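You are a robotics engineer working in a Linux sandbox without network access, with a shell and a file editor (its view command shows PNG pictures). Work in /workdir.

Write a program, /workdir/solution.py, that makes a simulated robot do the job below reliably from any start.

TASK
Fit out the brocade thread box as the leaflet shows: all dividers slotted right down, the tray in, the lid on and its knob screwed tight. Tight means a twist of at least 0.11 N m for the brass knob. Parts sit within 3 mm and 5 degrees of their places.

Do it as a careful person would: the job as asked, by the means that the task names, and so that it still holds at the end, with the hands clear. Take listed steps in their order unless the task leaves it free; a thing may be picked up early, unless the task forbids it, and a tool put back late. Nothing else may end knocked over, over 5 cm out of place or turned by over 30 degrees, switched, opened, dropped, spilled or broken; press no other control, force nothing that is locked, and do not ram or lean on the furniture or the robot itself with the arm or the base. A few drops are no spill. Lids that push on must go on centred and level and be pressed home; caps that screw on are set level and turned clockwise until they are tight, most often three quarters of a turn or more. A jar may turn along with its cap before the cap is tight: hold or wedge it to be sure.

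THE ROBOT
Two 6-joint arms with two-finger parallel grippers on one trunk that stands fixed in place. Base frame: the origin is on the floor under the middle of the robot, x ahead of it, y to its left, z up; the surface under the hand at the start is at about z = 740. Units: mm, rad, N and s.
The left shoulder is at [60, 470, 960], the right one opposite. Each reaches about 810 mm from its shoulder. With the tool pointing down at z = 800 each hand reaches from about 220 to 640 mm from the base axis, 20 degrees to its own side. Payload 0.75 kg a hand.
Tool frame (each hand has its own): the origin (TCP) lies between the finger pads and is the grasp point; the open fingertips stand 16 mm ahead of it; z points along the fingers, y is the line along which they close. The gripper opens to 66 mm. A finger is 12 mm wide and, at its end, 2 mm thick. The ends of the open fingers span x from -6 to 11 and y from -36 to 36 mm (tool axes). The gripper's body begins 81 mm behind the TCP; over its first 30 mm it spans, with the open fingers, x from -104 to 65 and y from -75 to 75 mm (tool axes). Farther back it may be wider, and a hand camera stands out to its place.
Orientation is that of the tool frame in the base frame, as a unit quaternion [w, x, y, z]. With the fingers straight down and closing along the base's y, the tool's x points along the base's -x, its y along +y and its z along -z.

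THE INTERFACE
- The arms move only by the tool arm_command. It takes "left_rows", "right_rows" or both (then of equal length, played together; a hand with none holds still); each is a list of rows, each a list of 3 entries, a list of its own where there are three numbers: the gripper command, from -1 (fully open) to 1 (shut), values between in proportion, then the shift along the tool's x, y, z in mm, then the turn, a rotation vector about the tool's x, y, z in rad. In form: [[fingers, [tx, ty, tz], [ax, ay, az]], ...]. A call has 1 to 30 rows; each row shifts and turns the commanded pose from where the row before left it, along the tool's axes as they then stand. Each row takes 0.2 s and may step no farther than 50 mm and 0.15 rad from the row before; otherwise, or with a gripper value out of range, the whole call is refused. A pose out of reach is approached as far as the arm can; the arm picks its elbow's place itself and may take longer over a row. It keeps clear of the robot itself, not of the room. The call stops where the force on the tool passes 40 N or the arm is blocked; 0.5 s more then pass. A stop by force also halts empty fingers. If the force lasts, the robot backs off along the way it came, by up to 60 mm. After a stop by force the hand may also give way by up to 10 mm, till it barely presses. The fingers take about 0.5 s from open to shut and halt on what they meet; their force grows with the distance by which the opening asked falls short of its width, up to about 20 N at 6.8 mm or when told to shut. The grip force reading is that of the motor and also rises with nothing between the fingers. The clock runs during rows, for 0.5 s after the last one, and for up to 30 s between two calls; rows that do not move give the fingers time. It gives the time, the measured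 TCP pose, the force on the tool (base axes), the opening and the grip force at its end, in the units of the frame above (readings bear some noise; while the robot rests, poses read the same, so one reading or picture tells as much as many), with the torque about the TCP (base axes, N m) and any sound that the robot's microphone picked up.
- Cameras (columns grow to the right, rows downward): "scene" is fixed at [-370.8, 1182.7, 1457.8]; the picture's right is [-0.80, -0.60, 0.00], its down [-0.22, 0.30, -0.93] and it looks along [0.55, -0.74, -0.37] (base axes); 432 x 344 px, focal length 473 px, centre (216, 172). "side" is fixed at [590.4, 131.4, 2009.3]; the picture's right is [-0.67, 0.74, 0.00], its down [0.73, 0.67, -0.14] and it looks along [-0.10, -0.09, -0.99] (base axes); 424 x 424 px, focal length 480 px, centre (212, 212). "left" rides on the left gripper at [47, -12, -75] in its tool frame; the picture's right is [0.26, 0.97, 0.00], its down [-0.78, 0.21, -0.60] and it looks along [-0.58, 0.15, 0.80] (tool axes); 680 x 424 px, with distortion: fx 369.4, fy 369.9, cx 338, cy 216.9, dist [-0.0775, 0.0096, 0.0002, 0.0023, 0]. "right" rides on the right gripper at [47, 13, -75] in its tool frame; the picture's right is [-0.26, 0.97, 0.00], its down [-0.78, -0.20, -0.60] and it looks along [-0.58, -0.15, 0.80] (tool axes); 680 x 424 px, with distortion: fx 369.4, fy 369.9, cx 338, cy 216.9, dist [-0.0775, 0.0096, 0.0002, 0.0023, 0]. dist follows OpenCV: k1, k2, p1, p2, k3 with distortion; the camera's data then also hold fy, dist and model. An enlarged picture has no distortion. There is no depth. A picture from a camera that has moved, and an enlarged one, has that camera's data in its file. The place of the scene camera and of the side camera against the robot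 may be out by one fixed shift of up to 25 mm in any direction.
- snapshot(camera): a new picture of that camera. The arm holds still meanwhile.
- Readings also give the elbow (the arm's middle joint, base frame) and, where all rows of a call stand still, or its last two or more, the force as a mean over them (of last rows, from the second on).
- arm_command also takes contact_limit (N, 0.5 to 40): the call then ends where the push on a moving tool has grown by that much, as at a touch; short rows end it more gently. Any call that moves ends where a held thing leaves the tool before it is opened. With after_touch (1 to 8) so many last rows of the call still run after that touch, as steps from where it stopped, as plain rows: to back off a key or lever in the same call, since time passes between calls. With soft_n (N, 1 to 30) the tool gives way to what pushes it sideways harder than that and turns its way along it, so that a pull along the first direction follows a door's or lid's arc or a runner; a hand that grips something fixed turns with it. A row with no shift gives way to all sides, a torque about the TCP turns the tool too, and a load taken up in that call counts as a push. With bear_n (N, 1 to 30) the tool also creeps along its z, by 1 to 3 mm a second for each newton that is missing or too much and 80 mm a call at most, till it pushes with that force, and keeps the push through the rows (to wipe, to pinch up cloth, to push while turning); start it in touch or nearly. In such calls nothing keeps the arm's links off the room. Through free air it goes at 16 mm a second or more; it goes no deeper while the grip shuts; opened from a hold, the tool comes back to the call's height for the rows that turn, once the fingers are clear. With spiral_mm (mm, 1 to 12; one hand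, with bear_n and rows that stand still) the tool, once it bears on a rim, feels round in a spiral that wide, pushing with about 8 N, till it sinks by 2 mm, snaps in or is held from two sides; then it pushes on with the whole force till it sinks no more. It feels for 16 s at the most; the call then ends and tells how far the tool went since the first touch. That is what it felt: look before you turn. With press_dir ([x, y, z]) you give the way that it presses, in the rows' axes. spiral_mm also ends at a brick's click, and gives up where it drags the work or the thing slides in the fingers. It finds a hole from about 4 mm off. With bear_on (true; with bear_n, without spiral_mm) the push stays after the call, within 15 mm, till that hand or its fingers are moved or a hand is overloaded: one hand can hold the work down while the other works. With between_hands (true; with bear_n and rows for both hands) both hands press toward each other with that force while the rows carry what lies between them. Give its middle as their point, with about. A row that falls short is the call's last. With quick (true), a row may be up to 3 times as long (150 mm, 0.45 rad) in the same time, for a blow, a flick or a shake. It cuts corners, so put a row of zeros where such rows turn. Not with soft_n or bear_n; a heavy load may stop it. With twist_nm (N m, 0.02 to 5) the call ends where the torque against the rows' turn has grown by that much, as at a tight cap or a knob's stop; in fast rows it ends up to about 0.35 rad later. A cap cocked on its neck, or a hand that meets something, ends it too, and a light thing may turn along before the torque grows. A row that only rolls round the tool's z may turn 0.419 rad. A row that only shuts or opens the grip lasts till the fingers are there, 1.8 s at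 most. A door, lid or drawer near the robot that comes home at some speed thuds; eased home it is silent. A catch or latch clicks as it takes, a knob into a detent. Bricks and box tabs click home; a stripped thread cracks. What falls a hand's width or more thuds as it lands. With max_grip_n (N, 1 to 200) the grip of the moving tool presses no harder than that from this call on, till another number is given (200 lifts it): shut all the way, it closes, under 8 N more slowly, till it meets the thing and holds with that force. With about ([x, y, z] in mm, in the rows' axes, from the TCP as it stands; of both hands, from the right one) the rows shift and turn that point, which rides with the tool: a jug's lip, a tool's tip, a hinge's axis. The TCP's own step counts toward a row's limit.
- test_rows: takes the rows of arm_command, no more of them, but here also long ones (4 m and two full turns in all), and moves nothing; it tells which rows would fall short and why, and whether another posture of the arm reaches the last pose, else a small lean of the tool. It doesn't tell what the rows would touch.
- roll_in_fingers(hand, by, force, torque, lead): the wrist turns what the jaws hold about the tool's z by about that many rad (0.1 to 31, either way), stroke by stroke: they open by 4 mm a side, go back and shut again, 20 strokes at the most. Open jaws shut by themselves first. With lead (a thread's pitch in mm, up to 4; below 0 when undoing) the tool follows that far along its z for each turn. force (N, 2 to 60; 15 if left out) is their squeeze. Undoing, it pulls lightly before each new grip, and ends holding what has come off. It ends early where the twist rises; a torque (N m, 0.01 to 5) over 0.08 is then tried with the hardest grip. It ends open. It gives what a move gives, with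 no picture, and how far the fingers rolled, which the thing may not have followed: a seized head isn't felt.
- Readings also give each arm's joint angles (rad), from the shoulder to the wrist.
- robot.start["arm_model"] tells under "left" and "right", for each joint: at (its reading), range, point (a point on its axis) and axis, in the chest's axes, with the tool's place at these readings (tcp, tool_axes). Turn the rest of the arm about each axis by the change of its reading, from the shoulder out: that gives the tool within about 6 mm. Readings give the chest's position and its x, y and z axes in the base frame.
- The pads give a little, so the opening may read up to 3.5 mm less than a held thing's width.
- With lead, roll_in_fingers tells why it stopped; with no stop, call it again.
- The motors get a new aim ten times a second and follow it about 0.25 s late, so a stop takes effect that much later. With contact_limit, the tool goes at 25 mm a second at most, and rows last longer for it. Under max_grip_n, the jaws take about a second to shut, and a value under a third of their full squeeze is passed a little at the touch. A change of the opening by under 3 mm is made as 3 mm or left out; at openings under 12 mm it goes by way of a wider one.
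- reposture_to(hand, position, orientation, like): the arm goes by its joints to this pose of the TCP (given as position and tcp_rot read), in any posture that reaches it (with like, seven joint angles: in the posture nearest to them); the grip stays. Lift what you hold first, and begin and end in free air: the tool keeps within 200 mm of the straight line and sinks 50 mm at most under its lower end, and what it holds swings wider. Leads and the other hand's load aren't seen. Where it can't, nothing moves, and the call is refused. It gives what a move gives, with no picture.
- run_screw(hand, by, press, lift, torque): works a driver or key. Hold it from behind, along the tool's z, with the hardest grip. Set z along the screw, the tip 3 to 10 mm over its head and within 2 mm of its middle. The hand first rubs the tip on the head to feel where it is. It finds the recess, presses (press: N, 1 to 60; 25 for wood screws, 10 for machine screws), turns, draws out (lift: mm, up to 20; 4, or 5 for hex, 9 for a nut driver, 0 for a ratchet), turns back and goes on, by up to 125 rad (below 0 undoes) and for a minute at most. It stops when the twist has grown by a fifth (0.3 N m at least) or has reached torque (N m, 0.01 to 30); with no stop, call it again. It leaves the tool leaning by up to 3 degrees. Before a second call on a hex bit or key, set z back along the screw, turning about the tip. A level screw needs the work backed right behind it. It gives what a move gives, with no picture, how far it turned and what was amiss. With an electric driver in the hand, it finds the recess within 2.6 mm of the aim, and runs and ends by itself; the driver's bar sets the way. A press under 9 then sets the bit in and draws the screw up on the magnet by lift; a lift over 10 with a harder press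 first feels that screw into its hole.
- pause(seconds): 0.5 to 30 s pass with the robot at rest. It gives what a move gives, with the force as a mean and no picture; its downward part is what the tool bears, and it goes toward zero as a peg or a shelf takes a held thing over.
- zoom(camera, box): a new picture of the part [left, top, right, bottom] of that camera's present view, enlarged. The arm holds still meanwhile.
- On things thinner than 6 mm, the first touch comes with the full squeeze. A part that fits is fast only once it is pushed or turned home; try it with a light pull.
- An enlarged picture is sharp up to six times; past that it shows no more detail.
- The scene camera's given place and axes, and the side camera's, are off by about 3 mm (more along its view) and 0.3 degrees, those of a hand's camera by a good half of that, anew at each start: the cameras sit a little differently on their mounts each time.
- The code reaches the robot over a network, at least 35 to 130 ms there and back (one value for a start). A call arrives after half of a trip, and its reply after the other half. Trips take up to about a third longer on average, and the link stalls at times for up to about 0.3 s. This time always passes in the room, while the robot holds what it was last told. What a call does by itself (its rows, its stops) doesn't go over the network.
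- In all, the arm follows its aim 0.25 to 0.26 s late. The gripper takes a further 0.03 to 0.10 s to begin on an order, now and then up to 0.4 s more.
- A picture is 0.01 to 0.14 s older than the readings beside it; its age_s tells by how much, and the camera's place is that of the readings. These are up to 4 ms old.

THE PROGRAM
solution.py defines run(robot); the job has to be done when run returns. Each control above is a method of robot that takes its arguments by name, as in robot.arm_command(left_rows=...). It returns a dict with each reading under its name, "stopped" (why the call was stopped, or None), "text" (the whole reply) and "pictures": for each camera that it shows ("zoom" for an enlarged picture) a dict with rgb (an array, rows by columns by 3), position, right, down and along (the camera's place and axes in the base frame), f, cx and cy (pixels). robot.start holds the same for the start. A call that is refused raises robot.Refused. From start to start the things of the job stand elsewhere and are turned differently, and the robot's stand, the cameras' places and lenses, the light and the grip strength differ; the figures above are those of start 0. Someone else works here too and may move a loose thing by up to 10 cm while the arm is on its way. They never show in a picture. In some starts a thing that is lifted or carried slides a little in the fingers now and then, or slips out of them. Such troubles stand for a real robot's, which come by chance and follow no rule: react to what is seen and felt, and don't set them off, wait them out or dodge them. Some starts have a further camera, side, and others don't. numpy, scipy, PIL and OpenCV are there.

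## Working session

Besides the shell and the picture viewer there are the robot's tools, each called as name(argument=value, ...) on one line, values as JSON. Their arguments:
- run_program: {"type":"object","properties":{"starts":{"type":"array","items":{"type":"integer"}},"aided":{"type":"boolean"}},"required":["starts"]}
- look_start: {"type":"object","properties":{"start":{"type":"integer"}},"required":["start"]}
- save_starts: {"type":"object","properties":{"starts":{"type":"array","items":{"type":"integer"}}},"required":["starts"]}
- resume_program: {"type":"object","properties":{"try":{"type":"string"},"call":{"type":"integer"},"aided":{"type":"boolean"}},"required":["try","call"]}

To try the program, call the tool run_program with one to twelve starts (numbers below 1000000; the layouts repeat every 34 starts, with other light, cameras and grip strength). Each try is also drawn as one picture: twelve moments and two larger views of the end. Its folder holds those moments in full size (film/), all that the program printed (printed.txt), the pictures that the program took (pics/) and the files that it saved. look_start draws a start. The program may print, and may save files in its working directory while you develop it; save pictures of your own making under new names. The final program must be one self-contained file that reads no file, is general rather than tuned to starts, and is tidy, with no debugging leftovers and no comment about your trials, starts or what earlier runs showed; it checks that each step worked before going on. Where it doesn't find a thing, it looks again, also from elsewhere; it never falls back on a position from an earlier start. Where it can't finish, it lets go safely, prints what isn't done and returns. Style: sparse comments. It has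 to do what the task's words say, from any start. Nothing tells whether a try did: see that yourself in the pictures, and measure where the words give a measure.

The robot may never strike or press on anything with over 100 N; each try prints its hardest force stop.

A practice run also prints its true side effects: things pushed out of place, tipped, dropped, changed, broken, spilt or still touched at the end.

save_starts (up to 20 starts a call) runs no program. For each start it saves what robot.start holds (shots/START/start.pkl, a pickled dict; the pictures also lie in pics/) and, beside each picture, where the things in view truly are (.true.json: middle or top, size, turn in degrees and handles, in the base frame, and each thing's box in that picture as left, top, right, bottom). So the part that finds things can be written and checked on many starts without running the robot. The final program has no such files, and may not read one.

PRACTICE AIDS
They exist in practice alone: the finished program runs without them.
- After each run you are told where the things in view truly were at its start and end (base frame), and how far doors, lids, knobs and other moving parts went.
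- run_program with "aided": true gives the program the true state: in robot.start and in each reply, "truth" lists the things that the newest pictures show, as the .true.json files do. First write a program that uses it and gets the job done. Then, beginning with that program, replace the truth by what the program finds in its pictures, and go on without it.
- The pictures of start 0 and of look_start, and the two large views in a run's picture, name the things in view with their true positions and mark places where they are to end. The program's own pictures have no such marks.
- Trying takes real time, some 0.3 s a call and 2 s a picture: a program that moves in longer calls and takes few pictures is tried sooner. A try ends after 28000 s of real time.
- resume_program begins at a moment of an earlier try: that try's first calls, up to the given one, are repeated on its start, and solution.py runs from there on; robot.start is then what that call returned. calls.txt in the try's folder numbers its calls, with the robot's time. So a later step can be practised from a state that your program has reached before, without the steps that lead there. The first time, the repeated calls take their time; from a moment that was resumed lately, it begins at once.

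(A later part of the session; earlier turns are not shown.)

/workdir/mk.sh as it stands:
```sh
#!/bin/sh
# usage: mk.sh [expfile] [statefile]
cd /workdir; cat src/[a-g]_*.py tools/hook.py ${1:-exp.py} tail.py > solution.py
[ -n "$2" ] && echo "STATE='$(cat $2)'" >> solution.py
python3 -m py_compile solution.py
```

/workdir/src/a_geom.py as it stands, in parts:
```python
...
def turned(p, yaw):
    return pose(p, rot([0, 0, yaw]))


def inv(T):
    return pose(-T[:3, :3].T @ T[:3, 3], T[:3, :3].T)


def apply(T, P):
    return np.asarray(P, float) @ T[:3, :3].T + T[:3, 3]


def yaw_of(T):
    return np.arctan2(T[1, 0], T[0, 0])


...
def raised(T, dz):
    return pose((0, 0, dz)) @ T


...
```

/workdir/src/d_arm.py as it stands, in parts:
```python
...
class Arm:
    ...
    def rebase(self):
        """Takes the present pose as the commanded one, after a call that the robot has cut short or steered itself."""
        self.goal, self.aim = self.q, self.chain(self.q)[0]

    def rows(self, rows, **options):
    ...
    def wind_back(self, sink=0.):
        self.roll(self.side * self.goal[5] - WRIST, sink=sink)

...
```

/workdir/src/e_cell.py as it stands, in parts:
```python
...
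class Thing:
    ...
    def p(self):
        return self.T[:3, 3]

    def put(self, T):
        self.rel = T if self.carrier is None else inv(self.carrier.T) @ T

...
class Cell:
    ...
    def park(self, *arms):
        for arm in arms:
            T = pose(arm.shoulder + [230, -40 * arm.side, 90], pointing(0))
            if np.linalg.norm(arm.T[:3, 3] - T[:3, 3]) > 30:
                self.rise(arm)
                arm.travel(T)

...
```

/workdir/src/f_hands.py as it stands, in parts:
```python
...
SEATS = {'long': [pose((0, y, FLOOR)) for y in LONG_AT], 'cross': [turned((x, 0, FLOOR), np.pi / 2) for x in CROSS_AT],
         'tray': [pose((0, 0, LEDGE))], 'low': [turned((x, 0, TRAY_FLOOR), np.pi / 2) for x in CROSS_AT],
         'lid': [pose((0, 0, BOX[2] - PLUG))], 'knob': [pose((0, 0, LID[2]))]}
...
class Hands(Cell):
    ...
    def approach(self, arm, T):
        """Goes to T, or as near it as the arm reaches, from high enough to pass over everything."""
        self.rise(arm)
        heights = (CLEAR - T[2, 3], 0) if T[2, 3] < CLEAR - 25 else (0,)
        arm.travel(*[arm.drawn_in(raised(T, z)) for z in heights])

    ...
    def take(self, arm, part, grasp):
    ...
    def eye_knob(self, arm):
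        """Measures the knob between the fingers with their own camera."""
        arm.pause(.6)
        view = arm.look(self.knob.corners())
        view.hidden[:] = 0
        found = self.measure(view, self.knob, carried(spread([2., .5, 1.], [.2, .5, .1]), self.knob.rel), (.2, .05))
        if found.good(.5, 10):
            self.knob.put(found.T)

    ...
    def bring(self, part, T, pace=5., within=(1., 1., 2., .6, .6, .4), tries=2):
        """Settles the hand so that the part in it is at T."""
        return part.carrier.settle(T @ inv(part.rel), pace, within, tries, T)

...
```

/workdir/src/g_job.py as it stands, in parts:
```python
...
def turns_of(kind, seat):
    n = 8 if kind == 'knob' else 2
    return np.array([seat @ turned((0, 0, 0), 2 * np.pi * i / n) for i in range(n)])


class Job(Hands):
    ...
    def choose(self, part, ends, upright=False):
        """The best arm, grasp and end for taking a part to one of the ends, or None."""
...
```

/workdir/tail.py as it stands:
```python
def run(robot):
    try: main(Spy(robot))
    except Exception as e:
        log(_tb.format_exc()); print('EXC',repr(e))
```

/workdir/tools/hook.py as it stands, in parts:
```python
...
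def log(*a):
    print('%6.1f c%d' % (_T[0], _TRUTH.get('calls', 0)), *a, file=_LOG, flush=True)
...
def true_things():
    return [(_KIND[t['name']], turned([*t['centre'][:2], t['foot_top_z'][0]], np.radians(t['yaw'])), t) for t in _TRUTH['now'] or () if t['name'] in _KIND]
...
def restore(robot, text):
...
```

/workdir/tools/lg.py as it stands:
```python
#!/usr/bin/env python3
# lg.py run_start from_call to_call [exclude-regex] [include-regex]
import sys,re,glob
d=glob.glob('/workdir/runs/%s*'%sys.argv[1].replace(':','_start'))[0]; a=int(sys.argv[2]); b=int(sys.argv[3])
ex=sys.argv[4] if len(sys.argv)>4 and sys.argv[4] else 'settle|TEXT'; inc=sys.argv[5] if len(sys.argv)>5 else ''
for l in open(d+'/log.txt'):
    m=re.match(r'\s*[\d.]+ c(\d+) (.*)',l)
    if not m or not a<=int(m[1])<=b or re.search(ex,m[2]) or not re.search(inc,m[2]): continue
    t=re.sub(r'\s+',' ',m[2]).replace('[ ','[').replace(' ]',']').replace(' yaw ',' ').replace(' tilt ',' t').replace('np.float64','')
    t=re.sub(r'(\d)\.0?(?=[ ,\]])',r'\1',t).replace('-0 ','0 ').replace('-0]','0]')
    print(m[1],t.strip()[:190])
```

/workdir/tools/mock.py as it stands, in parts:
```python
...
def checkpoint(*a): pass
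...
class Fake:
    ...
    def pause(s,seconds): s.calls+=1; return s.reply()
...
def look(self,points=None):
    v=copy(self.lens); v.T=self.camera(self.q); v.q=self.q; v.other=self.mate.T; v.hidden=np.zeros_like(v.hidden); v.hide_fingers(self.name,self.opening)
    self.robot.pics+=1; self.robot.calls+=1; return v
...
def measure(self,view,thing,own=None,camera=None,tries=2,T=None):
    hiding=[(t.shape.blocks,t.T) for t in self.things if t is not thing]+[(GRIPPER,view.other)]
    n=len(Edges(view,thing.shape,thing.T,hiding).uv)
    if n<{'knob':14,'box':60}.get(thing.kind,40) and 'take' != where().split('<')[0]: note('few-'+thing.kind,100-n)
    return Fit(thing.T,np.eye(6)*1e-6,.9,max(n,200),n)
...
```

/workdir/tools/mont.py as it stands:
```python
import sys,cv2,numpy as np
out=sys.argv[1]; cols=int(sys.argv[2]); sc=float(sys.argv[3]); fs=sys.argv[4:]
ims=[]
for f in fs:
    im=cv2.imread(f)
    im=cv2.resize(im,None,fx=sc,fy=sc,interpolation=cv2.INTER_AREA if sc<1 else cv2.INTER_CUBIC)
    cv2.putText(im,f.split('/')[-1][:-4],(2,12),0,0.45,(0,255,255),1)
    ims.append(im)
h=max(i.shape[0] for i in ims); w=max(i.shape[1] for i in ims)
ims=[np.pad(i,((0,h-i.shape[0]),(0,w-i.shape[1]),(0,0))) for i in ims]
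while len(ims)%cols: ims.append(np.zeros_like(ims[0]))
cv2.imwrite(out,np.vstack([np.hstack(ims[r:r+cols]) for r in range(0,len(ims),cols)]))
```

```bash
cd /workdir && for r in 026 027 028 029 030; do echo == $r; python3 tools/lg.py $r:28 0 9999 'TEXT|fit' | tail -n +1 | head -24 | cut -c1-170; done
```

```text
== 026
401 ===== lid right cost 6.7 lean 18
411 settle 0 [-2.1 0.3 -1.5] [0.3 0.5 -0.2] [-0.7 -1.9 -1.1]
412 settle 1 [-0.2 0.2 -1.3] [0.1 -0.1 -0.1] [0.7 0.8 -1.5]
413 settle 0 [0.5 2.9 1] [0.5 -0.2 0] [-0.7 -0.2 -0.7]
414 settle 1 [-0.3 1.1 0.9] [0.1 -0.1 0.4] [-0.2 0.1 -0.2]
414 at grasp [-0.8 1 -0.7] [-0.1 -0.2 -0.3]
416 shut 4.9 [-1 0.2 -0.8] [0 -0.3 -0.2] [-1.4 -0.5 0.4]
417 lift 4.9 [4.6 0.6 4.8] [0 0.8 -0.3] [1 1.2 -2.7]
420 settle 0 [4.7 -3 2.7] [-0.5 -0.7 -0.7] [0 1.1 -1]
421 hover [4.1 5.2 109.1] [1.1 0.1 -0.5] [0 1.1 -1] 4.9
422 settle 0 [2.4 -0.3 -3] [0.2 -0.4 -0.1] [2.5 3.9 -1.7]
423 settle 1 [1.6 -0.1 -0.7] [-0.1 -0.2 -0.1] [2.5 3.4 -1.1]
424 TRUE True [([437, 34, 850], [828, 873], -89, 6), ([435, 32, 785], [746, 824], -89, 0)] mine [436.9 29.4 839.6] -90.2 t6.4
425 tilted [-1.9 3.7 23.1] [5.2 3.4 0] [2.5 3.4 -1.1] 4.9
426 settle 0 [-0.5 -1.5 -0.5] [-0.2 -0.1 0.3] [0 -0.1 -2]
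427 settle 1 [0.1 0.5 0.6] [-0.2 0.1 -0.2] [-2.5 -4 -1.7]
428 TRUE True [([437, 35, 840], [821, 859], -90, 4), ([435, 32, 785], [746, 824], -89, 0)] mine [437.1 31 829.2] -90.3 t6.6
428 dipped [-3.5 3.8 12.6] [5.2 3.7 -0.1] [-2.5 -4 -1.7] 4.9
429 settle 0 [-0.2 1.1 -0.1] [0 0 -0.2] [-0.7 -1 -1.7]
430 TRUE True [([431, 35, 839], [822, 857], -89, 4), ([434, 32, 785], [746, 824], -89, 0)] mine [431.9 31.3 828.6] -90.4 t6.7
430 stage (5, -1) (1, 1) [-3.8 -1.4 12] [5.4 3.6 -0.2] [-0.7 -1 -1.7] 4.9
431 settle 0 [-1.3 -1.1 1.2] [0.1 0.3 0.1] [-0.9 -1.5 -1.8]
432 TRUE True [([429, 37, 835], [819, 850], -88, 3), ([434, 32, 785], [746, 824], -89, 0)] mine [428.2 32.6 823.8] -90.3 t4.2
432 stage (5, -3) (0, 1) [-5.1 -5.1 7.3] [0.1 4 0] [-0.9 -1.5 -1.8] 4.9
== 027
401 ===== lid right cost 6.7 lean 18
411 settle 0 [-2.1 0.1 -1.9] [0.2 0.3 -0.2] [0.9 -1 -0.4]
412 settle 1 [0.2 0.6 0.5] [0.2 -0.2 0] [-1.1 -1.1 -1.5]
413 settle 0 [0.8 2.1 1.9] [0.3 -0.1 0.4] [0.3 0.4 0.3]
414 settle 1 [0 1.1 1] [0.1 -0.4 0.2] [0 -1.1 -0.2]
414 at grasp [-1 0.8 -0.7] [0.1 -0.4 -0.2]
416 shut 4.9 [-1 0.5 -0.7] [0.1 -0.4 -0.2] [-0.1 -0.1 0.4]
417 lift 4.9 [3.3 1.3 3.3] [-0.1 0.7 0.3] [-1.1 0.1 -2.2]
420 settle 0 [3.1 -2.3 -0.8] [-0.4 -0.2 -0.7] [-3 -4.6 -3.4]
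422 settle 0 [0.6 -0.4 -1.9] [0.3 0.1 -0.1] [2.8 4.9 -1.4]
423 tilted [-3.5 3.7 18.1] [4.3 2.8 -0.2] [2.8 4.9 -1.4] 4.9 [([437, 35, 845], [825, 865], -89, 5), ([435, 32, 785], [746, 824], -89, 0)]
425 down [-5.4 5.9 7.6] [5.1 3.7 -0.2] [1.3 1.2 0.5] 4.9 [([439, 37, 835], [818, 851], -90, 3), ([435, 32, 785], [746, 824], -89, 0)]
427 rub [4.9 -2.5 0.7] [5 3.6 -0.6] [5.8 8.4 0.9] 4.9 [([430, 27, 828], [818, 838], -90, 0), ([431, 28, 785], [746, 824], -90, 0)]
429 rub [-5.5 5.3 0.5] [4.9 3.4 -0.4] [-5.4 -7.6 1.9] 4.9 [([438, 37, 828], [818, 838], -89, 0), ([437, 36, 785], [746, 824], -89, 0)]
431 rub [-3.9 3.6 0.6] [5.1 3.8 -0.4] [4.7 7.9 3.3] 4.9 [([436, 35, 828], [818, 838], -89, 0), ([437, 36, 785], [746, 824], -89, 0)]
438 corners [1.32 0.88 0.86 0.42]
441 corners [3.08 1.1 1.8 -0.17]
441 CHECKPOINT 441 knob
441 ===== knob left cost 13.5 lean 0
451 settle 0 [0.3 -0.7 1] [0 -0.2 -0.1] [0.1 -0.5 -0.9]
452 settle 0 [-0.3 1.5 -1.9] [0.3 0 -0.1] [-1.3 1.6 -0.2]
453 settle 1 [0.4 -0.6 1.2] [-0.1 0 0] [-1.4 1.7 -0.2]
453 at grasp [-0.7 0.1 -1.2] [0 -0.1 0]
455 shut 25.1 [-0.8 0.1 -1.3] [0 -0.1 0] [-1 2.8 -0.5]
== 028
== 029
466 start [0.4 0.6 21.7] q5 -0.243/-0.243 [3 -3.4 0.2] 25.1 tw 0 [([436, 36, 828], -89, 0), ([437, 37, 850], -88, 0)]
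468 back [1 0.9 21.2] q5 2.793/2.800 [3.1 -3.7 0.1] 25.1 tw 0.01 [([436, 36, 828], -89, 0), ([439, 34, 850], 87, 1)]
469 settle 0 [0.2 0.9 -0.7] [0.2 -0.3 0.1] [-4.4 4.5 -3.2]
470 settle 1 [0.1 0.1 0.1] [0.2 -0.1 0.2] [-4.5 3.6 -2.8]
471 over [-0.8 -0.4 21.4] q5 2.796/2.794 [-4.5 3.6 -2.8] 25.1 tw 0.02 [([437, 35, 834], -89, 1), ([437, 36, 850], 87, 1)]
473 bear [0.7 0.1 18.2] q5 2.795/2.795 [-3.8 3.2 1.9] 25.1 tw 0.02 [([437, 34, 831], -88, 2), ([437, 34, 847], 87, 2)]
475 first [0 0.4 13.7] q5 -2.800/-2.800 [-0.8 1.2 9.2] 25.1 tw 0 [([438, 36, 828], -89, 0), ([438, 36, 843], 128, 0)]
477 open [0.2 1 11.6] q5 -2.804/-2.800 [-2 2 0.5] 36.1 tw -0.04 [([438, 36, 828], -89, 0), ([438, 36, 843], 128, 0)]
479 settle 0 [1.1 0.1 -4.8] [-0.3 -0.1 -0.3] [2.2 -3.9 2.7]
480 settle 1 [0.1 0.4 0.5] [0.1 0 -0.4] [-1.5 1.8 -0.1]
481 settled [0.1 1.4 7.5] q5 2.779/2.786 [-1.5 1.8 -0.1] 36.1 tw 0.05 [([438, 36, 828], -89, 0), ([438, 36, 843], 128, 0)]
482 shut [0.3 1.2 7.4] q5 2.776/2.786 [3.6 -4 4.4] 24.3 tw 0.02
484 stroke None [0 0.8 6.9] q5 -2.811/-2.814 [-1.2 2.2 -0.4] 24.3 tw 0.04 [([438, 36, 828], -89, 0), ([438, 36, 843], 168, 0)]
487 shut [1 1.6 8.1] q5 2.790/2.800 [3 -2.5 5.2] 25.1 tw -0.03
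489 stroke None [0.1 1.7 7.1] q5 -2.797/-2.800 [0.2 -0.2 0.1] 25.1 tw 0.02 [([438, 36, 828], -90, 0), ([438, 36, 842], -152, 0)]
492 shut [-0.1 1.3 6] q5 2.790/2.800 [-4 4.3 -0.7] 25.1 tw 0.01
494 stroke None [0.2 1.1 7.4] q5 -2.804/-2.800 [-3.3 2.2 -2.2] 25.1 tw 0.03 [([438, 36, 831], -90, 0), ([438, 36, 844], -113, 0)]
497 shut [0.8 1.2 7.5] q5 2.794/2.800 [3.4 -4.1 3.4] 24.3 tw -0.01
499 stroke None [0 1.6 6.6] q5 -2.799/-2.800 [-2.4 1.6 0.2] 24.3 tw 0.02 [([438, 36, 828], -90, 0), ([438, 36, 840], -72, 0)]
502 shut [0.5 1.2 7.2] q5 2.794/2.800 [2.1 -2.3 2.8] 24.7 tw -0.02
504 stroke None [0.2 2.2 7.4] q5 -2.798/-2.800 [1.9 -1.2 0.7] 24.7 tw 0.01 [([438, 36, 829], -90, 0), ([438, 36, 839], -33, 0)]
507 shut [0.4 1.9 8] q5 2.788/2.800 [3.6 -3 6.3] 25.1 tw -0.01
508 STOPPED arm_command stopped in row 14 (left hand): the torque grew by the amount asked; the commanded pose is now the measured one
509 stroke stopped in row 14 (left hand): the torque grew by the amount asked; the commanded pose is now the measured one [0 1.7 8] q5 -1.108/-1.108 [0.9 -1.1 -0.5] 25.1 
== 030
515 shut [0.5 1.2 7.3] q5 2.806/2.800 [3.4 -4.3 5] 24.7 tw -0.02 [([438, 36, 828], -89, 0), ([438, 36, 838], 105, 0)]
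515 [{'name': 'brass knob', 'centre': [438, 36, 838], 'size': [26, 26, 18], 'yaw': 105, 'tilt': 0, 'foot_top_z': [829, 847]}]
516 step [0.6 1.2 7.3] q5 2.778/2.750 [3.5 -3.5 4.3] 24.7 tw 0.12
517 step [0.6 1.2 7.3] q5 2.733/2.700 [2.5 -2.1 1.2] 24.7 tw 0.11
518 step [0.6 1.2 7.3] q5 2.688/2.650 [1.8 -2.8 0.9] 24.7 tw 0.15
520 step [0.6 1.2 7.3] q5 2.638/2.600 [2.4 -3.2 1.5] 24.7 tw 0.17 [([438, 35, 828], -89, 0), ([438, 35, 838], 95, 0)]
521 step [0.6 1.3 7.3] q5 2.591/2.550 [1.9 -2.7 1.7] 24.7 tw 0.18
522 step [0.7 1.4 7.3] q5 2.538/2.500 [2.4 -3.3 1.5] 24.7 tw 0.21
523 step [0.7 1.4 7.3] q5 2.492/2.450 [2.5 -2.7 1.6] 24.7 tw 0.22
525 step [0.6 1.6 7.3] q5 2.452/2.400 [0.4 -3.9 1.9] 24.7 tw 0.29 [([439, 35, 828], -90, 0), ([439, 35, 838], 86, 0)]
526 step [0.1 1.4 7.4] q5 2.395/2.350 [-4 3.5 -1.1] 25.1 tw 0.23
527 step [0.1 1.4 7.4] q5 2.340/2.300 [-0.9 0.2 0.3] 25.1 tw 0.21
528 step [0.1 1.4 7.4] q5 2.285/2.250 [-1.8 2.2 -0.3] 25.1 tw 0.18
530 step [0 1.4 7.5] q5 2.237/2.200 [0.7 0 0.1] 25.1 tw 0.13 [([438, 36, 828], -90, 0), ([438, 36, 838], 85, 0)]
531 step [0.2 1.4 7.5] q5 2.180/2.150 [0.1 -0.7 0.6] 25.1 tw 0.1
532 step [0.2 1.4 7.5] q5 2.126/2.100 [0.9 -0.7 -0.8] 24.7 tw 0.09
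533 step [0.5 1.3 7.5] q5 2.080/2.050 [1.2 -2.1 1.4] 24.3 tw 0.06
535 step [0.5 1.3 7.5] q5 2.037/2.000 [1.8 -1.1 0.7] 24.3 tw 0.17 [([438, 36, 828], -90, 0), ([438, 36, 838], 85, 0)]
536 step [0.5 1.3 7.4] q5 1.988/1.950 [3.5 -6 2.8] 24.3 tw 0.2
537 step [0.9 1.4 7.3] q5 1.952/1.900 [4.5 -6.2 2.8] 24.3 tw 0.29
538 step [1.1 1.1 7.1] q5 1.900/1.850 [3.7 -5.2 1.3] 24.7 tw 0.25
540 step [0.4 1.2 8.5] q5 1.838/1.800 [-2 0.7 -0.1] 24.7 tw 0.18 [([439, 37, 829], -93, 0), ([439, 37, 840], 82, 0)]
541 step [0.5 1.2 8.4] q5 1.738/1.700 [-0.4 -1.3 0.3] 24.7 tw 0.25
542 step [1.1 0.4 8.6] q5 1.621/1.600 [0.5 -1.1 -0.1] 24.3 tw 0.02
```

```bash
cd /workdir && cp -r src src_v5 && cat > exp7.py <<'E'
def tr(arm):
    arm.robot.snapshot(camera='scene')
    return [(k, t['centre'], t['foot_top_z'][0], t['tilt']) for k, T, t in true_things() if k in ('knob', 'lid', 'box')]
def main(robot):
    c = restore(robot, STATE); knob, lid = c.knob, c.lid; seat = SEATS['knob'][0]
    arm, grasp, i = c.choose(knob, lid.T @ turns_of('knob', seat), True)
    c.park(arm.mate); c.take(arm, knob, grasp)
    c.approach(arm, lid.T @ raised(turns_of('knob', seat)[i], 60) @ inv(knob.rel))
    arm.pause(.6); arm.look()
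    arm.wind_back()
    arm.pause(.6); arm.look()
    checkpoint(c, 'held')
    yaw = yaw_of(knob.T)
    for z, off in ((21, 7), (11.5, 7), (11.5, 5), (11.5, 4), (11.5, 3), (11.5, 2.5), (11.5, 2), (11.5, 1.5), (11.5, 1), (11.5, 0), (8, 0), (6, 0)):
        T = turned(apply(lid.T @ seat, (0, 0, z)) + [off, 0, 0], yaw)
        c.bring(knob, T, 3, (.5, .5, 1, .6, .6, 2), 2)
        log('AT', z, off, (knob.p - apply(lid.T, seat[:3, 3])).round(1), arm.force, tr(arm))
E
./mk.sh exp7.py runs/033_start104/state0454.b64
```

```text
(no output)
```

resume_program(try="033_start104", call=454, aided=true)

```text
start 104: the program ran to its end; ended at 1036 s after 56 calls; force stops 0; side effects: tbox knob is still touched; picture: runs/034_start104/film.png
truly, at the start (base frame, mm): low divider middle [465.0, 350.0, 757.0], turned -90.0 degrees; cross divider middle [505.0, 350.0, 766.0], turned -90.0 degrees; low divider middle [545.0, 350.0, 757.0], turned -90.0 degrees; cross divider middle [585.0, 350.0, 766.0], turned -90.0 degrees; long divider middle [625.0, 350.0, 766.0], turned -90.0 degrees; low divider middle [665.0, 350.0, 757.0], turned -90.0 degrees; cross divider middle [705.0, 350.0, 766.0], turned -90.0 degrees; long divider middle [745.0, 350.0, 766.0], turned -90.0 degrees; lift-out tray middle [519.0, -245.0, 759.0], turned -102.0 degrees; brocade lid middle [695.0, -170.0, 768.0], turned -92.0 degrees; brass knob middle [416.0, -33.0, 755.0], turned 21.0 degrees; brocade thread box middle [625.0, 90.0, 785.0], turned -90.0 degrees; cartonnage board middle [605.0, 90.0, 749.0], turned -90.0 degrees
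truly, at the end (base frame, mm): low divider middle [396.0, 2.0, 805.0], turned 163.0 degrees; cross divider middle [395.0, 2.0, 770.0], turned 163.0 degrees; low divider middle [409.0, 46.0, 804.0], turned -17.0 degrees; cross divider middle [408.0, 47.0, 770.0], turned -17.0 degrees; long divider middle [387.0, 53.0, 770.0], turned -107.0 degrees; low divider middle [423.0, 92.0, 804.0], turned -17.0 degrees; cross divider middle [422.0, 91.0, 770.0], turned -17.0 degrees; long divider middle [429.0, 40.0, 770.0], turned -107.0 degrees; lift-out tray middle [409.0, 47.0, 803.0], turned -107.0 degrees; brocade lid middle [409.0, 46.0, 828.0], turned -107.0 degrees; brass knob middle [409.0, 46.0, 844.0], turned -143.0 degrees; brocade thread box middle [408.0, 46.0, 785.0], turned -107.0 degrees; cartonnage board middle [534.0, 135.0, 749.0], turned -82.0 degrees
```

```bash
cd /workdir && python3 tools/lg.py 034:104 0 9999 'TEXT|settle'; ls runs/034_start104 runs/034_start104/pics
```

```text
454 ===== knob left cost 0.9 lean 0
458 fit v083 knob 0.83/34/34 [374.8 258 748.2] 44.3 t0.2 step [9.5 -2.1 3.1] [-0.2 -0.1 -0.5] true [380, 252] 746 66 0
461 fit v084 knob 0.69/25/34 [375.7 256.8 746.8] 44.3 t0.1 step [-0.6 0.6 1.7] [0 0.1 0] true [380, 252] 746 66 0
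465 at grasp [-1.6 0.3 -1.3] [0.1 0 -0.1]
466 shut 25 [-0.9 0.9 -0.6]
467 lift 25 [-0.1 0.8 -0.9] [0 -0.1 -0.1] [-0.4 -0.3 -0.4]
469 fit v085 knob 0.48/17/34 [374.5 258.5 766.7] 44.3 t0.1 step [0 0.1 1.8] [0 0 0] true [379, 254] 766 66 0
476 CHECKPOINT 476 held
479 AT 21 7 [7.3 0.1 19.5] [-0.8 0.6 -2.2] [('lid', [408, 47, 828], 818, 0), ('knob', [416, 47, 856], 847, 0), ('box', [408, 46, 785], 746, 0)]
482 AT 11.5 7 [7 -1 13.2] [-2.5 3 -0.6] [('lid', [408, 47, 828], 818, 0), ('knob', [416, 46, 850], 841, 1), ('box', [408, 46, 785], 746, 0)]
484 AT 11.5 5 [5.1 -0.4 11.3] [1.2 -0.6 -0.2] [('lid', [408, 47, 828], 818, 0), ('knob', [414, 47, 848], 839, 1), ('box', [408, 46, 785], 746, 0)]
487 AT 11.5 4 [4.9 -0.5 12.5] [0.2 -0.4 -0.4] [('lid', [408, 47, 828], 818, 0), ('knob', [414, 47, 849], 840, 1), ('box', [408, 46, 785], 746, 0)]
490 AT 11.5 3 [4.2 -0.3 10.7] [0.1 0 -1.5] [('lid', [408, 47, 828], 818, 0), ('knob', [413, 47, 848], 838, 1), ('box', [408, 46, 785], 746, 0)]
493 AT 11.5 2.5 [2.4 0.8 11] [-2.3 3.7 -0.5] [('lid', [408, 47, 828], 818, 0), ('knob', [412, 48, 848], 839, 2), ('box', [408, 46, 785], 746, 0)]
495 AT 11.5 2 [2.5 -0.4 11.9] [0 0 0.3] [('lid', [408, 47, 828], 818, 0), ('knob', [411, 47, 849], 840, 1), ('box', [408, 46, 785], 746, 0)]
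498 AT 11.5 1.5 [1.8 -1.3 11] [2.3 -3.6 -0.4] [('lid', [408, 47, 828], 818, 0), ('knob', [411, 46, 848], 839, 1), ('box', [408, 46, 785], 746, 0)]
501 AT 11.5 1 [0.6 0.2 10] [1.3 -2.5 -0.1] [('lid', [408, 47, 828], 818, 0), ('knob', [410, 47, 847], 838, 2), ('box', [408, 46, 785], 746, 0)]
504 AT 11.5 0 [0 -0.3 14.1] [-3.1 2.4 -0.8] [('lid', [408, 47, 828], 818, 0), ('knob', [409, 47, 852], 842, 2), ('box', [408, 46, 785], 746, 0)]
507 AT 8 0 [0.1 -1 9.2] [0.6 -1.1 -0.4] [('lid', [408, 47, 828], 818, 0), ('knob', [409, 46, 847], 837, 2), ('box', [408, 46, 785], 746, 0)]
510 AT 6 0 [-0.3 -1.3 5.4] [2 -3.1 6.5] [('lid', [409, 46, 828], 818, 0), ('knob', [409, 46, 844], 835, 0), ('box', [408, 46, 785], 746, 0)]
runs/034_start104:
calls.txt
film
film.png
joints.pkl
log.txt
pics
printed.txt
solution.py
state0476.b64
v083.jpg
v083.pkl
v084.jpg
v084.pkl
v085.jpg
v085.pkl
v086.jpg
v086.pkl
v087.jpg
v087.pkl

runs/034_start104/pics:
509_zoom.json
509_zoom.png
513_zoom.json
513_zoom.png
516_zoom.json
516_zoom.png
525_zoom.json
525_zoom.png
529_left.json
529_left.png
532_left.json
532_left.png
535_scene.json
535_scene.png
538_scene.json
538_scene.png
540_scene.json
540_scene.png
543_scene.json
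543_scene.png
546_scene.json
546_scene.png
549_scene.json
549_scene.png
551_scene.json
551_scene.png
554_scene.json
554_scene.png
557_scene.json
557_scene.png
560_scene.json
560_scene.png
563_scene.json
563_scene.png
566_scene.json
566_scene.png
```

```bash
cd /workdir && rm -f /tmp/m.png; python3 tools/mont.py /tmp/m.png 2 1 runs/034_start104/v085.jpg runs/034_start104/v084.jpg runs/034_start104/v086.jpg runs/034_start104/v087.jpg
```

```text
(no output)
```

View /tmp/m.png

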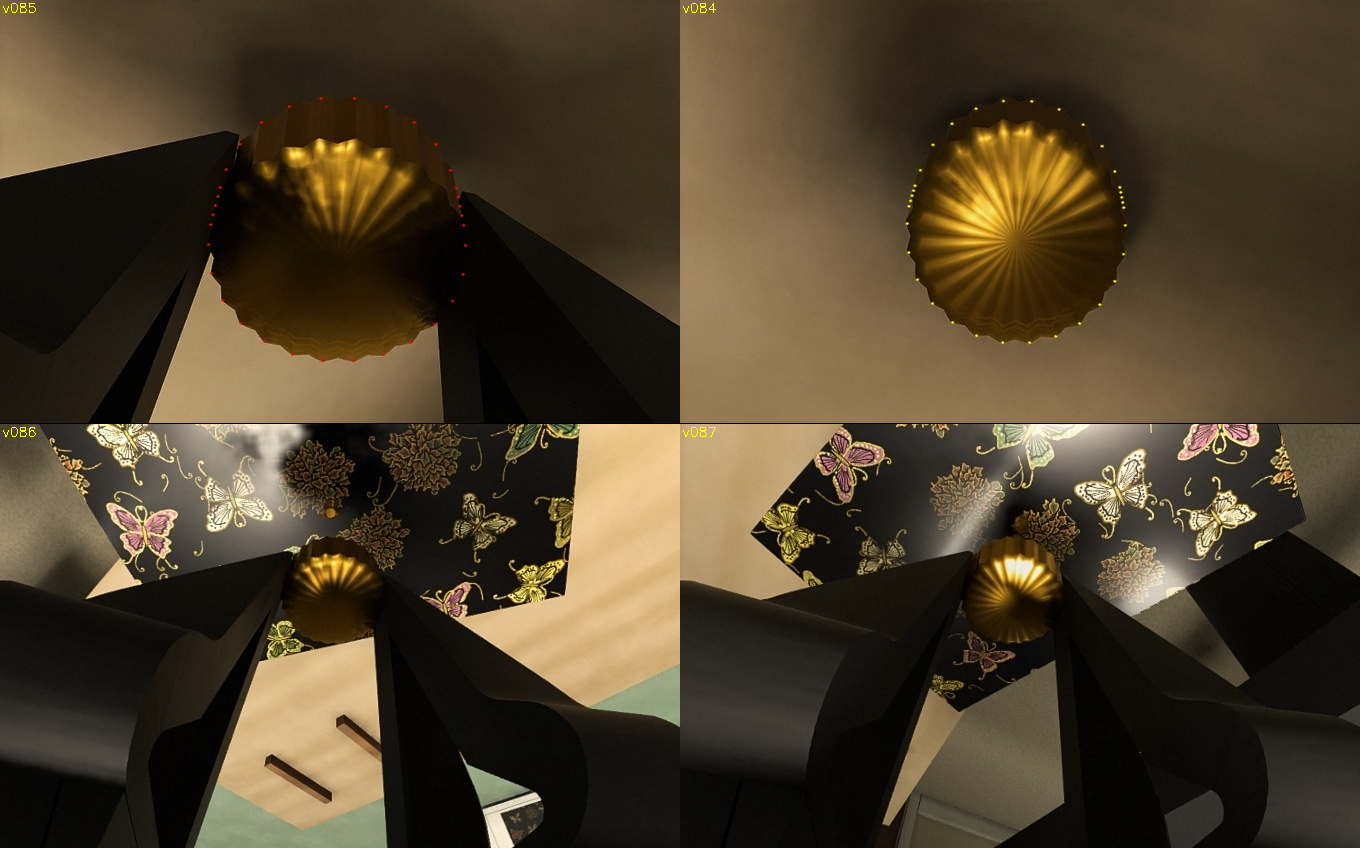

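```bash
cd /workdir && cat > exp7.py <<'E'
def tr(arm):
    arm.robot.snapshot(camera='scene')
    return [(k, t['centre'], t['foot_top_z'][0], t['tilt']) for k, T, t in true_things() if k in ('knob', 'lid', 'box')]
def main(robot):
    c = restore(robot, STATE); knob, lid = c.knob, c.lid; seat = SEATS['knob'][0]; arm = knob.carrier
    yaw = yaw_of(knob.T)
    c.eye_knob(arm)
    def at(z, off): return turned(apply(lid.T @ seat, (0, 0, z)) + [off, 0, 0], yaw)
    c.bring(knob, at(50, 0), 6, (1, 1, 2, .6, .6, 2), 2)
    v = arm.look(); f = c.measure(v, lid, (2., 1.), (1., .2)); c.box.put(f.T @ inv(lid.rel))
    def tell(s): log('AT', s, (knob.p - apply(lid.T, seat[:3, 3])).round(1), arm.force, arm.opening, tr(arm))
    for off in (4.5, 3.5, 2.7, 2):
        c.bring(knob, at(14, off), 4, (.6, .6, 2, .6, .6, 2), 3)
        ok = c.bring(knob, at(4.5, off), 1.5, (.5, .5, 1, .6, .6, 2), 2)
        tell((off, ok))
        if knob.p[2] - lid.p[2] - 10 < 7: break
        if off == 2.7:
            R = arm.aim[:3, :3]
            arm.rows([np.zeros(6)] * 4, bear_n=5., spiral_mm=6., press_dir=(-R[2]).tolist()); arm.rebase()
            tell('spiral'); break
    c.bring(knob, at(14, 0), 2, (.6, .6, 2, .6, .6, 2), 2); tell('lifted')
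E
./mk.sh exp7.py runs/034_start104/state0476.b64; sed -i 's/if found.good(.5, 10):/if found.good(.4, 10):/' src/f_hands.py; ./mk.sh exp7.py runs/034_start104/state0476.b64; tail -5 runs/034_start104/calls.txt; grep -n '^ *476' runs/034_start104/calls.txt
```

```text
506 1030.8 s arm_command
507 1030.9 s snapshot
508 1033.5 s arm_command
509 1036.1 s arm_command
510 1036.2 s snapshot
476:476 974.1 s snapshot
```

resume_program(try="034_start104", call=476, aided=true)

```text
start 104: the program ran to its end; ended at 1050 s after 28 calls; force stops 0; side effects: tbox knob is still touched; picture: runs/035_start104/film.png
truly, at the start (base frame, mm): low divider middle [465.0, 350.0, 757.0], turned -90.0 degrees; cross divider middle [505.0, 350.0, 766.0], turned -90.0 degrees; low divider middle [545.0, 350.0, 757.0], turned -90.0 degrees; cross divider middle [585.0, 350.0, 766.0], turned -90.0 degrees; long divider middle [625.0, 350.0, 766.0], turned -90.0 degrees; low divider middle [665.0, 350.0, 757.0], turned -90.0 degrees; cross divider middle [705.0, 350.0, 766.0], turned -90.0 degrees; long divider middle [745.0, 350.0, 766.0], turned -90.0 degrees; lift-out tray middle [519.0, -245.0, 759.0], turned -102.0 degrees; brocade lid middle [695.0, -170.0, 768.0], turned -92.0 degrees; brass knob middle [416.0, -33.0, 755.0], turned 21.0 degrees; brocade thread box middle [625.0, 90.0, 785.0], turned -90.0 degrees; cartonnage board middle [605.0, 90.0, 749.0], turned -90.0 degrees
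truly, at the end (base frame, mm): brocade lid middle [408.0, 50.0, 832.0], turned -107.0 degrees; brass knob middle [408.0, 50.0, 848.0], turned -144.0 degrees; brocade thread box middle [408.0, 49.0, 785.0], turned -107.0 degrees; cartonnage board middle [534.0, 135.0, 749.0], turned -82.0 degrees
```

```bash
cd /workdir && python3 tools/lg.py 035:104 0 9999 'xxx'
```

```text
478 fit v088 knob 0.47/18/34 [411.6 48.3 890] -173.4 t0.6 step [-0.1 0.1 1.9] [0 0 0] true [412, 45] 888 -152 1
479 settle 0 [0.9 -1.2 -3.5] [-0.8 -0.1 -0.1] [0.6 -1 -1.2]
480 settle 1 [-0.6 -0.7 -2.5] [-0.3 0.2 0.3] [2.1 -2.8 -0.4]
481 fit v089 lid 0.51/20/34 [407.1 51.2 816.8] 73.8 t0 step [-0.1 0.3 -0.5] [0 0 0.6] true [408, 47] 818 -107 0
482 settle 0 [-1.1 0 1.5] [0.3 0.2 -0.2] [2.5 -3 0.6]
483 settle 1 [-0.1 0.3 2.3] [0.1 0 0.3] [0.1 -0.5 -0.4]
484 settle 2 [0.3 -0.7 0.2] [-0.2 -0.1 0] [-2.7 2.3 -0.9]
485 settle 0 [-1.6 1.6 6.7] [0.6 0.4 0.1] [0.8 -1.2 6]
487 AT (4.5, False) [6.1 -1.9 10.6] [-0.5 1.2 8.2] 24.6 [('lid', [408, 47, 828], 818, 0), ('knob', [415, 46, 846], 836, 7), ('box', [408, 46, 785], 746, 0)]
488 settle 0 [0.8 -0.4 -2.8] [-0.2 -0.1 0.1] [-1.6 2.5 -0.4]
489 settle 1 [0.9 -1.1 -1.7] [-0.3 -0.1 -0.2] [-0.5 1.8 -0.2]
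490 settle 2 [0.8 0.2 -1.8] [-0.1 0 0] [0.6 -1.4 0.2]
491 settle 0 [-0.7 1.9 5.4] [0.5 0.2 0] [-0.9 0.9 6]
493 AT (3.5, False) [4.4 -2 9.7] [1.6 -0.9 7.3] 24.6 [('lid', [408, 47, 828], 818, 0), ('knob', [413, 46, 846], 836, 8), ('box', [408, 46, 785], 746, 0)]
494 settle 0 [1.8 -2 -3.3] [-0.4 -0.2 -0.1] [-2.6 3.6 -0.7]
495 settle 1 [-0.4 0.1 -3.8] [-0.1 0 -0.2] [-1.5 1.6 -1.4]
496 settle 2 [0.3 -1.3 -2.2] [-0.4 -0.2 0.2] [-1.7 2.5 -0.7]
497 settle 0 [-1 1.9 5] [0.5 0.3 0] [-1.1 0.8 1.4]
498 settle 1 [-1 1.9 4.5] [0.3 0.1 0.1] [-1.8 0.9 5.7]
499 AT (2.7, True) [4 -1.7 9] [-1.8 0.9 5.7] 24.6 [('lid', [408, 47, 828], 818, 0), ('knob', [412, 46, 847], 836, 8), ('box', [408, 46, 785], 746, 0)]
500 TEXT arm_command the left tool went since the first touch: [-2.5, 0.6, -3.4]
501 AT spiral [1.2 -1.2 5.5] [-0.8 -1.3 10.7] 24.2 [('lid', [410, 47, 828], 818, 0), ('knob', [410, 47, 844], 835, 0), ('box', [409, 46, 785], 746, 0)]
502 settle 0 [1.4 -2.9 -8.1] [-0.2 0.1 0.7] [1.1 -1.4 -1.4]
503 settle 1 [0.7 -2 -4.6] [-0.5 -0.3 0.2] [-0.3 -1.4 -2.6]
504 AT lifted [-0.9 1.9 9.4] [-0.3 -1.4 -2.6] 24.2 [('lid', [408, 50, 832], 821, 0), ('knob', [408, 50, 848], 839, 0), ('box', [408, 49, 785], 746, 0)]
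```

```bash
cd /workdir && python3 tools/lg.py 033:116 0 100 'TEXT' 'calib|left|right|box 0.[6-9]' | head -40;  python3 tools/lg.py 033:116 100 200 'TEXT' | head -70
```

```text
20 fit v006 box 0.77/349/380 [621.9 32 738.9] 86.7 t2.3 step [2.2 -1.7 -7.1] [1.9 -1.2 2.8]
20 fit v006 box 0.77/349/380 [622 32.2 738.7] 86.8 t2.3 step [11.9 -3.3 -7.3] [1.8 -1.5 -9.1]
24 fit v007 box 0.83/319/338 [617.2 64.5 730.4] 89.1 t3.7 step [-5.5 -7.2 -15.6] [1.6 -3.4 -0.8] true [625, 40] 746 -90 0
24 fit v007 box 0.73/306/347 [615.2 66.7 732.9] 88.4 t2.6 step [-6.4 -14.2 -13.1] [1.9 -1.8 -13.6] true [625, 40] 746 -90 0
24 fit v007 box 0.83/318/338 [617.2 64.5 730.3] 89.1 t3.7 step [-6 1.6 -15.7] [1.9 -3.2 11.2] true [625, 40] 746 -90 0
24 fit v007 box 0.83/318/338 [617.2 64.5 730.3] 89.1 t3.7 step [-1.8 -18 -15.7] [1.9 -3.2 11.2] true [625, 40] 746 -90 0
27 fit v008 box 0.81/292/315 [615.9 58.1 728.3] 88.6 t3.8 step [-8.2 -6.9 -17.7] [1.8 -3.4 -0.5] true [625, 40] 746 -90 0
30 fit v009 box 0.80/355/384 [612.5 46.5 736.9] 88.4 t2.6 step [-19.8 -3.8 -9] [1.7 -2 0] true [625, 40] 746 -90 0
42 fit v013 box 0.75/313/365 [616.1 70.7 753.7] 88.3 t2.5 step [5.3 -6 7.9] [0.8 -2.3 -0.4] true [625, 40] 746 -90 0
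45 fit v014 box 0.78/349/382 [620.2 87.3 741.1] 91.1 t3.1 step [22 -9.8 -4.7] [1 -3 2.4] true [625, 40] 746 -90 0
48 fit v015 box 0.73/209/244 [625.9 63.3 758.9] 88.6 t3 step [-1.9 -16 13.1] [-1.5 -2.6 -0.2] true [625, 40] 746 -90 0
52 fit v016 box 0.82/321/347 [620.4 36.3 742] 86.3 t3.6 step [-29 -11.1 -3.8] [3 -2.1 -2.4] true [625, 40] 746 -90 0
55 fit v017 box 0.78/304/337 [616.6 68.5 747.9] 93 t1.2 step [4.2 -5.3 1.8] [-0.2 -1.2 1.5] true [625, 40] 746 -90 0
58 fit v018 box 0.83/315/337 [614.8 62.8 745.6] 91.6 t0.5 step [1.4 -0.7 -0.4] [-0.1 -0.4 0.2] true [625, 40] 746 -90 0
61 fit v019 box 0.87/315/326 [612.8 59.9 743.1] 91.9 t0.2 step [-1.5 1.5 -3] [0 -0.2 0.5] true [625, 40] 746 -90 0
64 fit v020 box 0.86/340/352 [612.5 59.6 742.7] 91.8 t0.2 step [-1.8 1.7 -3.3] [0.1 -0.2 0.4] true [625, 40] 746 -90 0
67 fit v021 box 0.83/357/382 [615.5 62.7 745.9] 91.6 t0.5 step [1.3 -1.4 -0.1] [-0.2 -0.5 0.2] true [625, 40] 746 -90 0
70 fit v022 box 0.79/351/380 [615.7 61.5 747] 91.8 t0.4 step [0 -1.5 0.9] [-0.2 -0.4 0.4] true [625, 40] 746 -90 0
70 calib [629.9 36.3 743.7] 89.7 t0 [2.5 2 3.1 3.1 17 0.7 0.7 1.2 1.3 0.9 0.9 1]
70 left [-0.31 -0.73 0.58 2.3 -3.4 -0.06 -0.26 -0.04 -0.54 0.11] [-0.15 0.14 -0.05] [0.13 0.05 0.08]
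70 right [0.34 0.23 -0.25 -1.99 -1.02 -3.24 0 -0.22 0.05 -0.4] [0.35 -0.15 0.08] [0.1 -0.06 -0.15]
101 dragged [500.2 291.6 745.7] -77.6 t0.7 aim [497.4 295.1 743.7] -76.3 t0 12 [0.2 1.1 0.4]
107 fit v029 box 0.88/295/295 [561.1 29.1 745.1] 99.1 t0.1 step [-9.6 15.4 1.4] [0.1 0 -3.3] true [555, 32] 746 -80 0
107 box place 171.92246133072774 [409.9 56.4 743.7] 87.1 t0.0
107 ===== knob left cost 46.7 lean 27
107 aside 50.84449167418844 [560 405 743.7] 0 t0.0
110 fit v030 knob 0.85/34/34 [415.1 -104.1 746.6] 9.1 t0.2 step [-1.6 0 2.8] [-0.2 -0.1 -0.3] true [410, -103] 746 -8 0
113 fit v031 knob 0.60/19/25 [416.7 -105.8 746.3] 9.1 t0.1 step [0.6 -0.2 2.6] [-0.1 -0.1 0] true [410, -103] 746 -8 0
115 settle 0 [1.9 1.2 -3.8] [0.7 -0.3 0.1] [1.9 -3.1 0.5]
116 settle 1 [1.3 1.6 -1.2] [0.4 0.1 0.2] [-3.2 4.7 0.3]
117 settle 2 [-2.7 0.7 -3.5] [0.4 0.3 -0.1] [-1.9 3 0.4]
118 settle 0 [1.2 0.9 0.6] [-0.2 -0.2 0] [2.6 -4.4 -0.4]
118 at grasp [-0.3 1.5 -0.5] [0 -0.3 0]
119 shut 24.5 [-0.4 0.6 1]
120 lift 23.9 [4.7 1.8 4.7] [-0.2 0.4 0.2] [2.3 -4.5 -1.6]
122 fit v032 knob 0.12/7/34 [418.5 -103 757.2] 9.1 t0.6 step [0.4 1 -0.1] [0 0 0] true [410, -100] 746 -6 0
125 settle 0 [0.5 -2.8 6.2] [-0.4 -0.8 0.6] [0.2 0.1 1.7]
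133 settle 0 [0 7 -9.8] [1.6 0.1 -0.1] [-4.5 3.7 -0.5]
134 settle 1 [0.5 1.7 -4.5] [0.4 0 0.1] [2.6 -2.4 -1.6]
135 settle 2 [-1.2 1 -0.4] [0.4 0.1 0.1] [-2.1 2 -1]
136 settle 0 [0.3 2.6 -3.3] [0.2 0.2 0.3] [-0.8 0.7 -0.3]
137 settle 1 [0.2 -1.3 1.5] [0 -0.3 -0.2] [-0.2 -0.2 -1.3]
138 settle 2 [-0.4 0.7 0.4] [0 -0.1 -0.2] [-3.1 3 -0.7]
139 pinched box 4.6 [0.6 -0.4 -0.8] [0 0.1 0] [-2.8 1.6 -0.9]
141 dragged [415 58.6 744.4] 88.5 t0.1 aim [409.9 56.4 743.7] 87.1 t0 4.6 [-0.1 1.1 -0.6]
147 fit v033 box 0.82/311/316 [413.8 59.9 744.6] 88.7 t0.2 step [1.2 1.2 0.9] [0.2 0 0.3] true [408, 60] 746 -91 0
147 box place 116.30924694365662 None
147 CHECKPOINT 147 long
147 ===== long left cost 21 lean 18
152 fit v034 long 0.76/192/207 [638.3 303.1 744.4] 98.9 t0.2 step [-0.9 2.8 4.4] [0.1 0.2 -0.3] true [631, 308] 746 -80 0
155 fit v035 long 0.55/77/108 [639.9 304.2 743.5] 98.9 t0.1 step [1 -1.3 -0.3] [-0.1 0 0] true [631, 308] 746 -80 0
157 settle 0 [1.8 0 5.4] [-0.1 -0.5 0] [-4.6 1.3 -0.1]
158 settle 1 [-0.3 0.4 -0.1] [-0.2 -0.2 0.2] [-1.1 -0.1 -0.8]
159 settle 0 [-0.6 2.1 0.6] [0 0.1 0.1] [-6.1 0.5 0.1]
160 settle 1 [0.2 -1 0.2] [-0.1 -0.1 -0.2] [4.3 -1.3 0.1]
160 at grasp [-1 0.1 0.1] [0 -0.2 0.2]
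161 shut 2 [-0.8 -0.9 -0.3]
162 lift 1.8 [1.2 -1.5 4.3] [0.4 0.2 0.2] [2.4 -0.2 -1.4]
165 settle 0 [-1.1 1.3 -5.1] [0.2 -0.7 0.1] [-1 0.4 -1]
166 settle 1 [-0.3 -0.2 0.1] [0.1 0.1 0.3] [-2.8 1.2 -0.1]
167 fit v036 box 0.85/271/278 [412.5 58 745] 88.9 t0.1 step [-1.5 1.9 1.3] [0 -0.1 0.2] true [407, 60] 746 -91 0
167 fit v036 long 0.69/146/162 [437.4 58.6 833.5] 103.9 t1 step [-0.4 -1.2 -0.3] [-1.1 -0.2 0.9] true [430, 59] 836 -77 1
167 hover [1.3 -3.5 84.5] [-1 0 15] [-2.8 1.2 -0.1] 1.8
168 settle 0 [-1 -1.9 -0.3] [-0.3 0 0.1] [0.8 -1.3 0]
169 settle 0 [0.5 -0.2 0.4] [0.1 0.2 0.1] [0 0.9 0.2]
170 settle 0 [-0.1 0.8 -0.5] [0 0 0] [-0.3 0.2 -0.6]
171 fit v037 box 0.88/304/310 [412.5 56.4 744.9] 88.4 t0.1 step [-1.6 0 -0.1] [0 0 -0.6] true [407, 58] 746 -91 0
171 fit v037 long 0.71/93/107 [432.8 57.1 794] 89 t1.8 step [-0.3 0.4 -0.6] [-0.2 2 0.1] true [425, 58] 793 -91 2
171 square seen [1.5 1.2 45] [-0.2 2 0.6] [-0.3 0.2 -0.6] 1.8
172 settle 0 [1 1.2 0.4] [0.2 0 -0.1] [-2.5 3.2 -1.8]
173 settle 1 [-0.4 -0.5 0.3] [-0.1 0 0.1] [-4.2 2.3 -1.2]
174 settle 0 [-1.4 -0.6 -1.5] [0 -0.1 -0.1] [1.8 -1.4 -0.5]
175 settle 1 [0.2 0.7 0.5] [0 -0.1 -0.1] [-0.7 1.3 -1.3]
176 settle 2 [-0.7 -1 0.1] [-0.1 0 -0.1] [3.6 -3 -0.2]
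177 settle 3 [0.5 0.2 -0.5] [0 0.1 0.1] [0.8 -0.6 -1]
177 in [0.5 0.2 39] [0 0.1 0.1] [0.8 -0.6 -1] 1.8
179 feel 2.2 [-0.1 -0.6 5.7] [-0.2 0.2 -0.1]
182 settle 0 [-0.2 1.1 0.2] [0.1 0.1 0.1] [-0.7 0.7 -0.6]
183 settle 1 [-0.3 0.1 -1.3] [0.1 -0.2 -0.2] [0.9 -1.7 0.4]
184 feel 1.8 [-0.6 -1.1 -1.1] [-0.2 -0.1 -0.2]
187 settle 0 [-0.2 0.2 0.6] [0 0 -0.1] [-1.1 1.1 -0.8]
188 feel 1.8 [0 -0.6 0.7] [-0.3 -0.2 0]
191 settle 0 [-0.1 -0.6 0.1] [0 0.2 0] [-2.3 1 -0.3]
192 feel 1.8 [0.1 -0.9 0.2] [0 0.1 0.1]
197 fit v038 box 0.84/335/355 [413.6 52.9 744.9] 89.6 t0.1 step [-3.4 -1.2 0] [0.1 0 1.2] true [409, 55] 746 -90 0
197 fit v038 long 0.06/12/114 [435.1 52.2 746] 91.5 t0.1 step [-0.5 0 -2.9] [0 0 1.9] true [427, 55] 783 -92 2
197 SEATED? long False [0 0 0]
```

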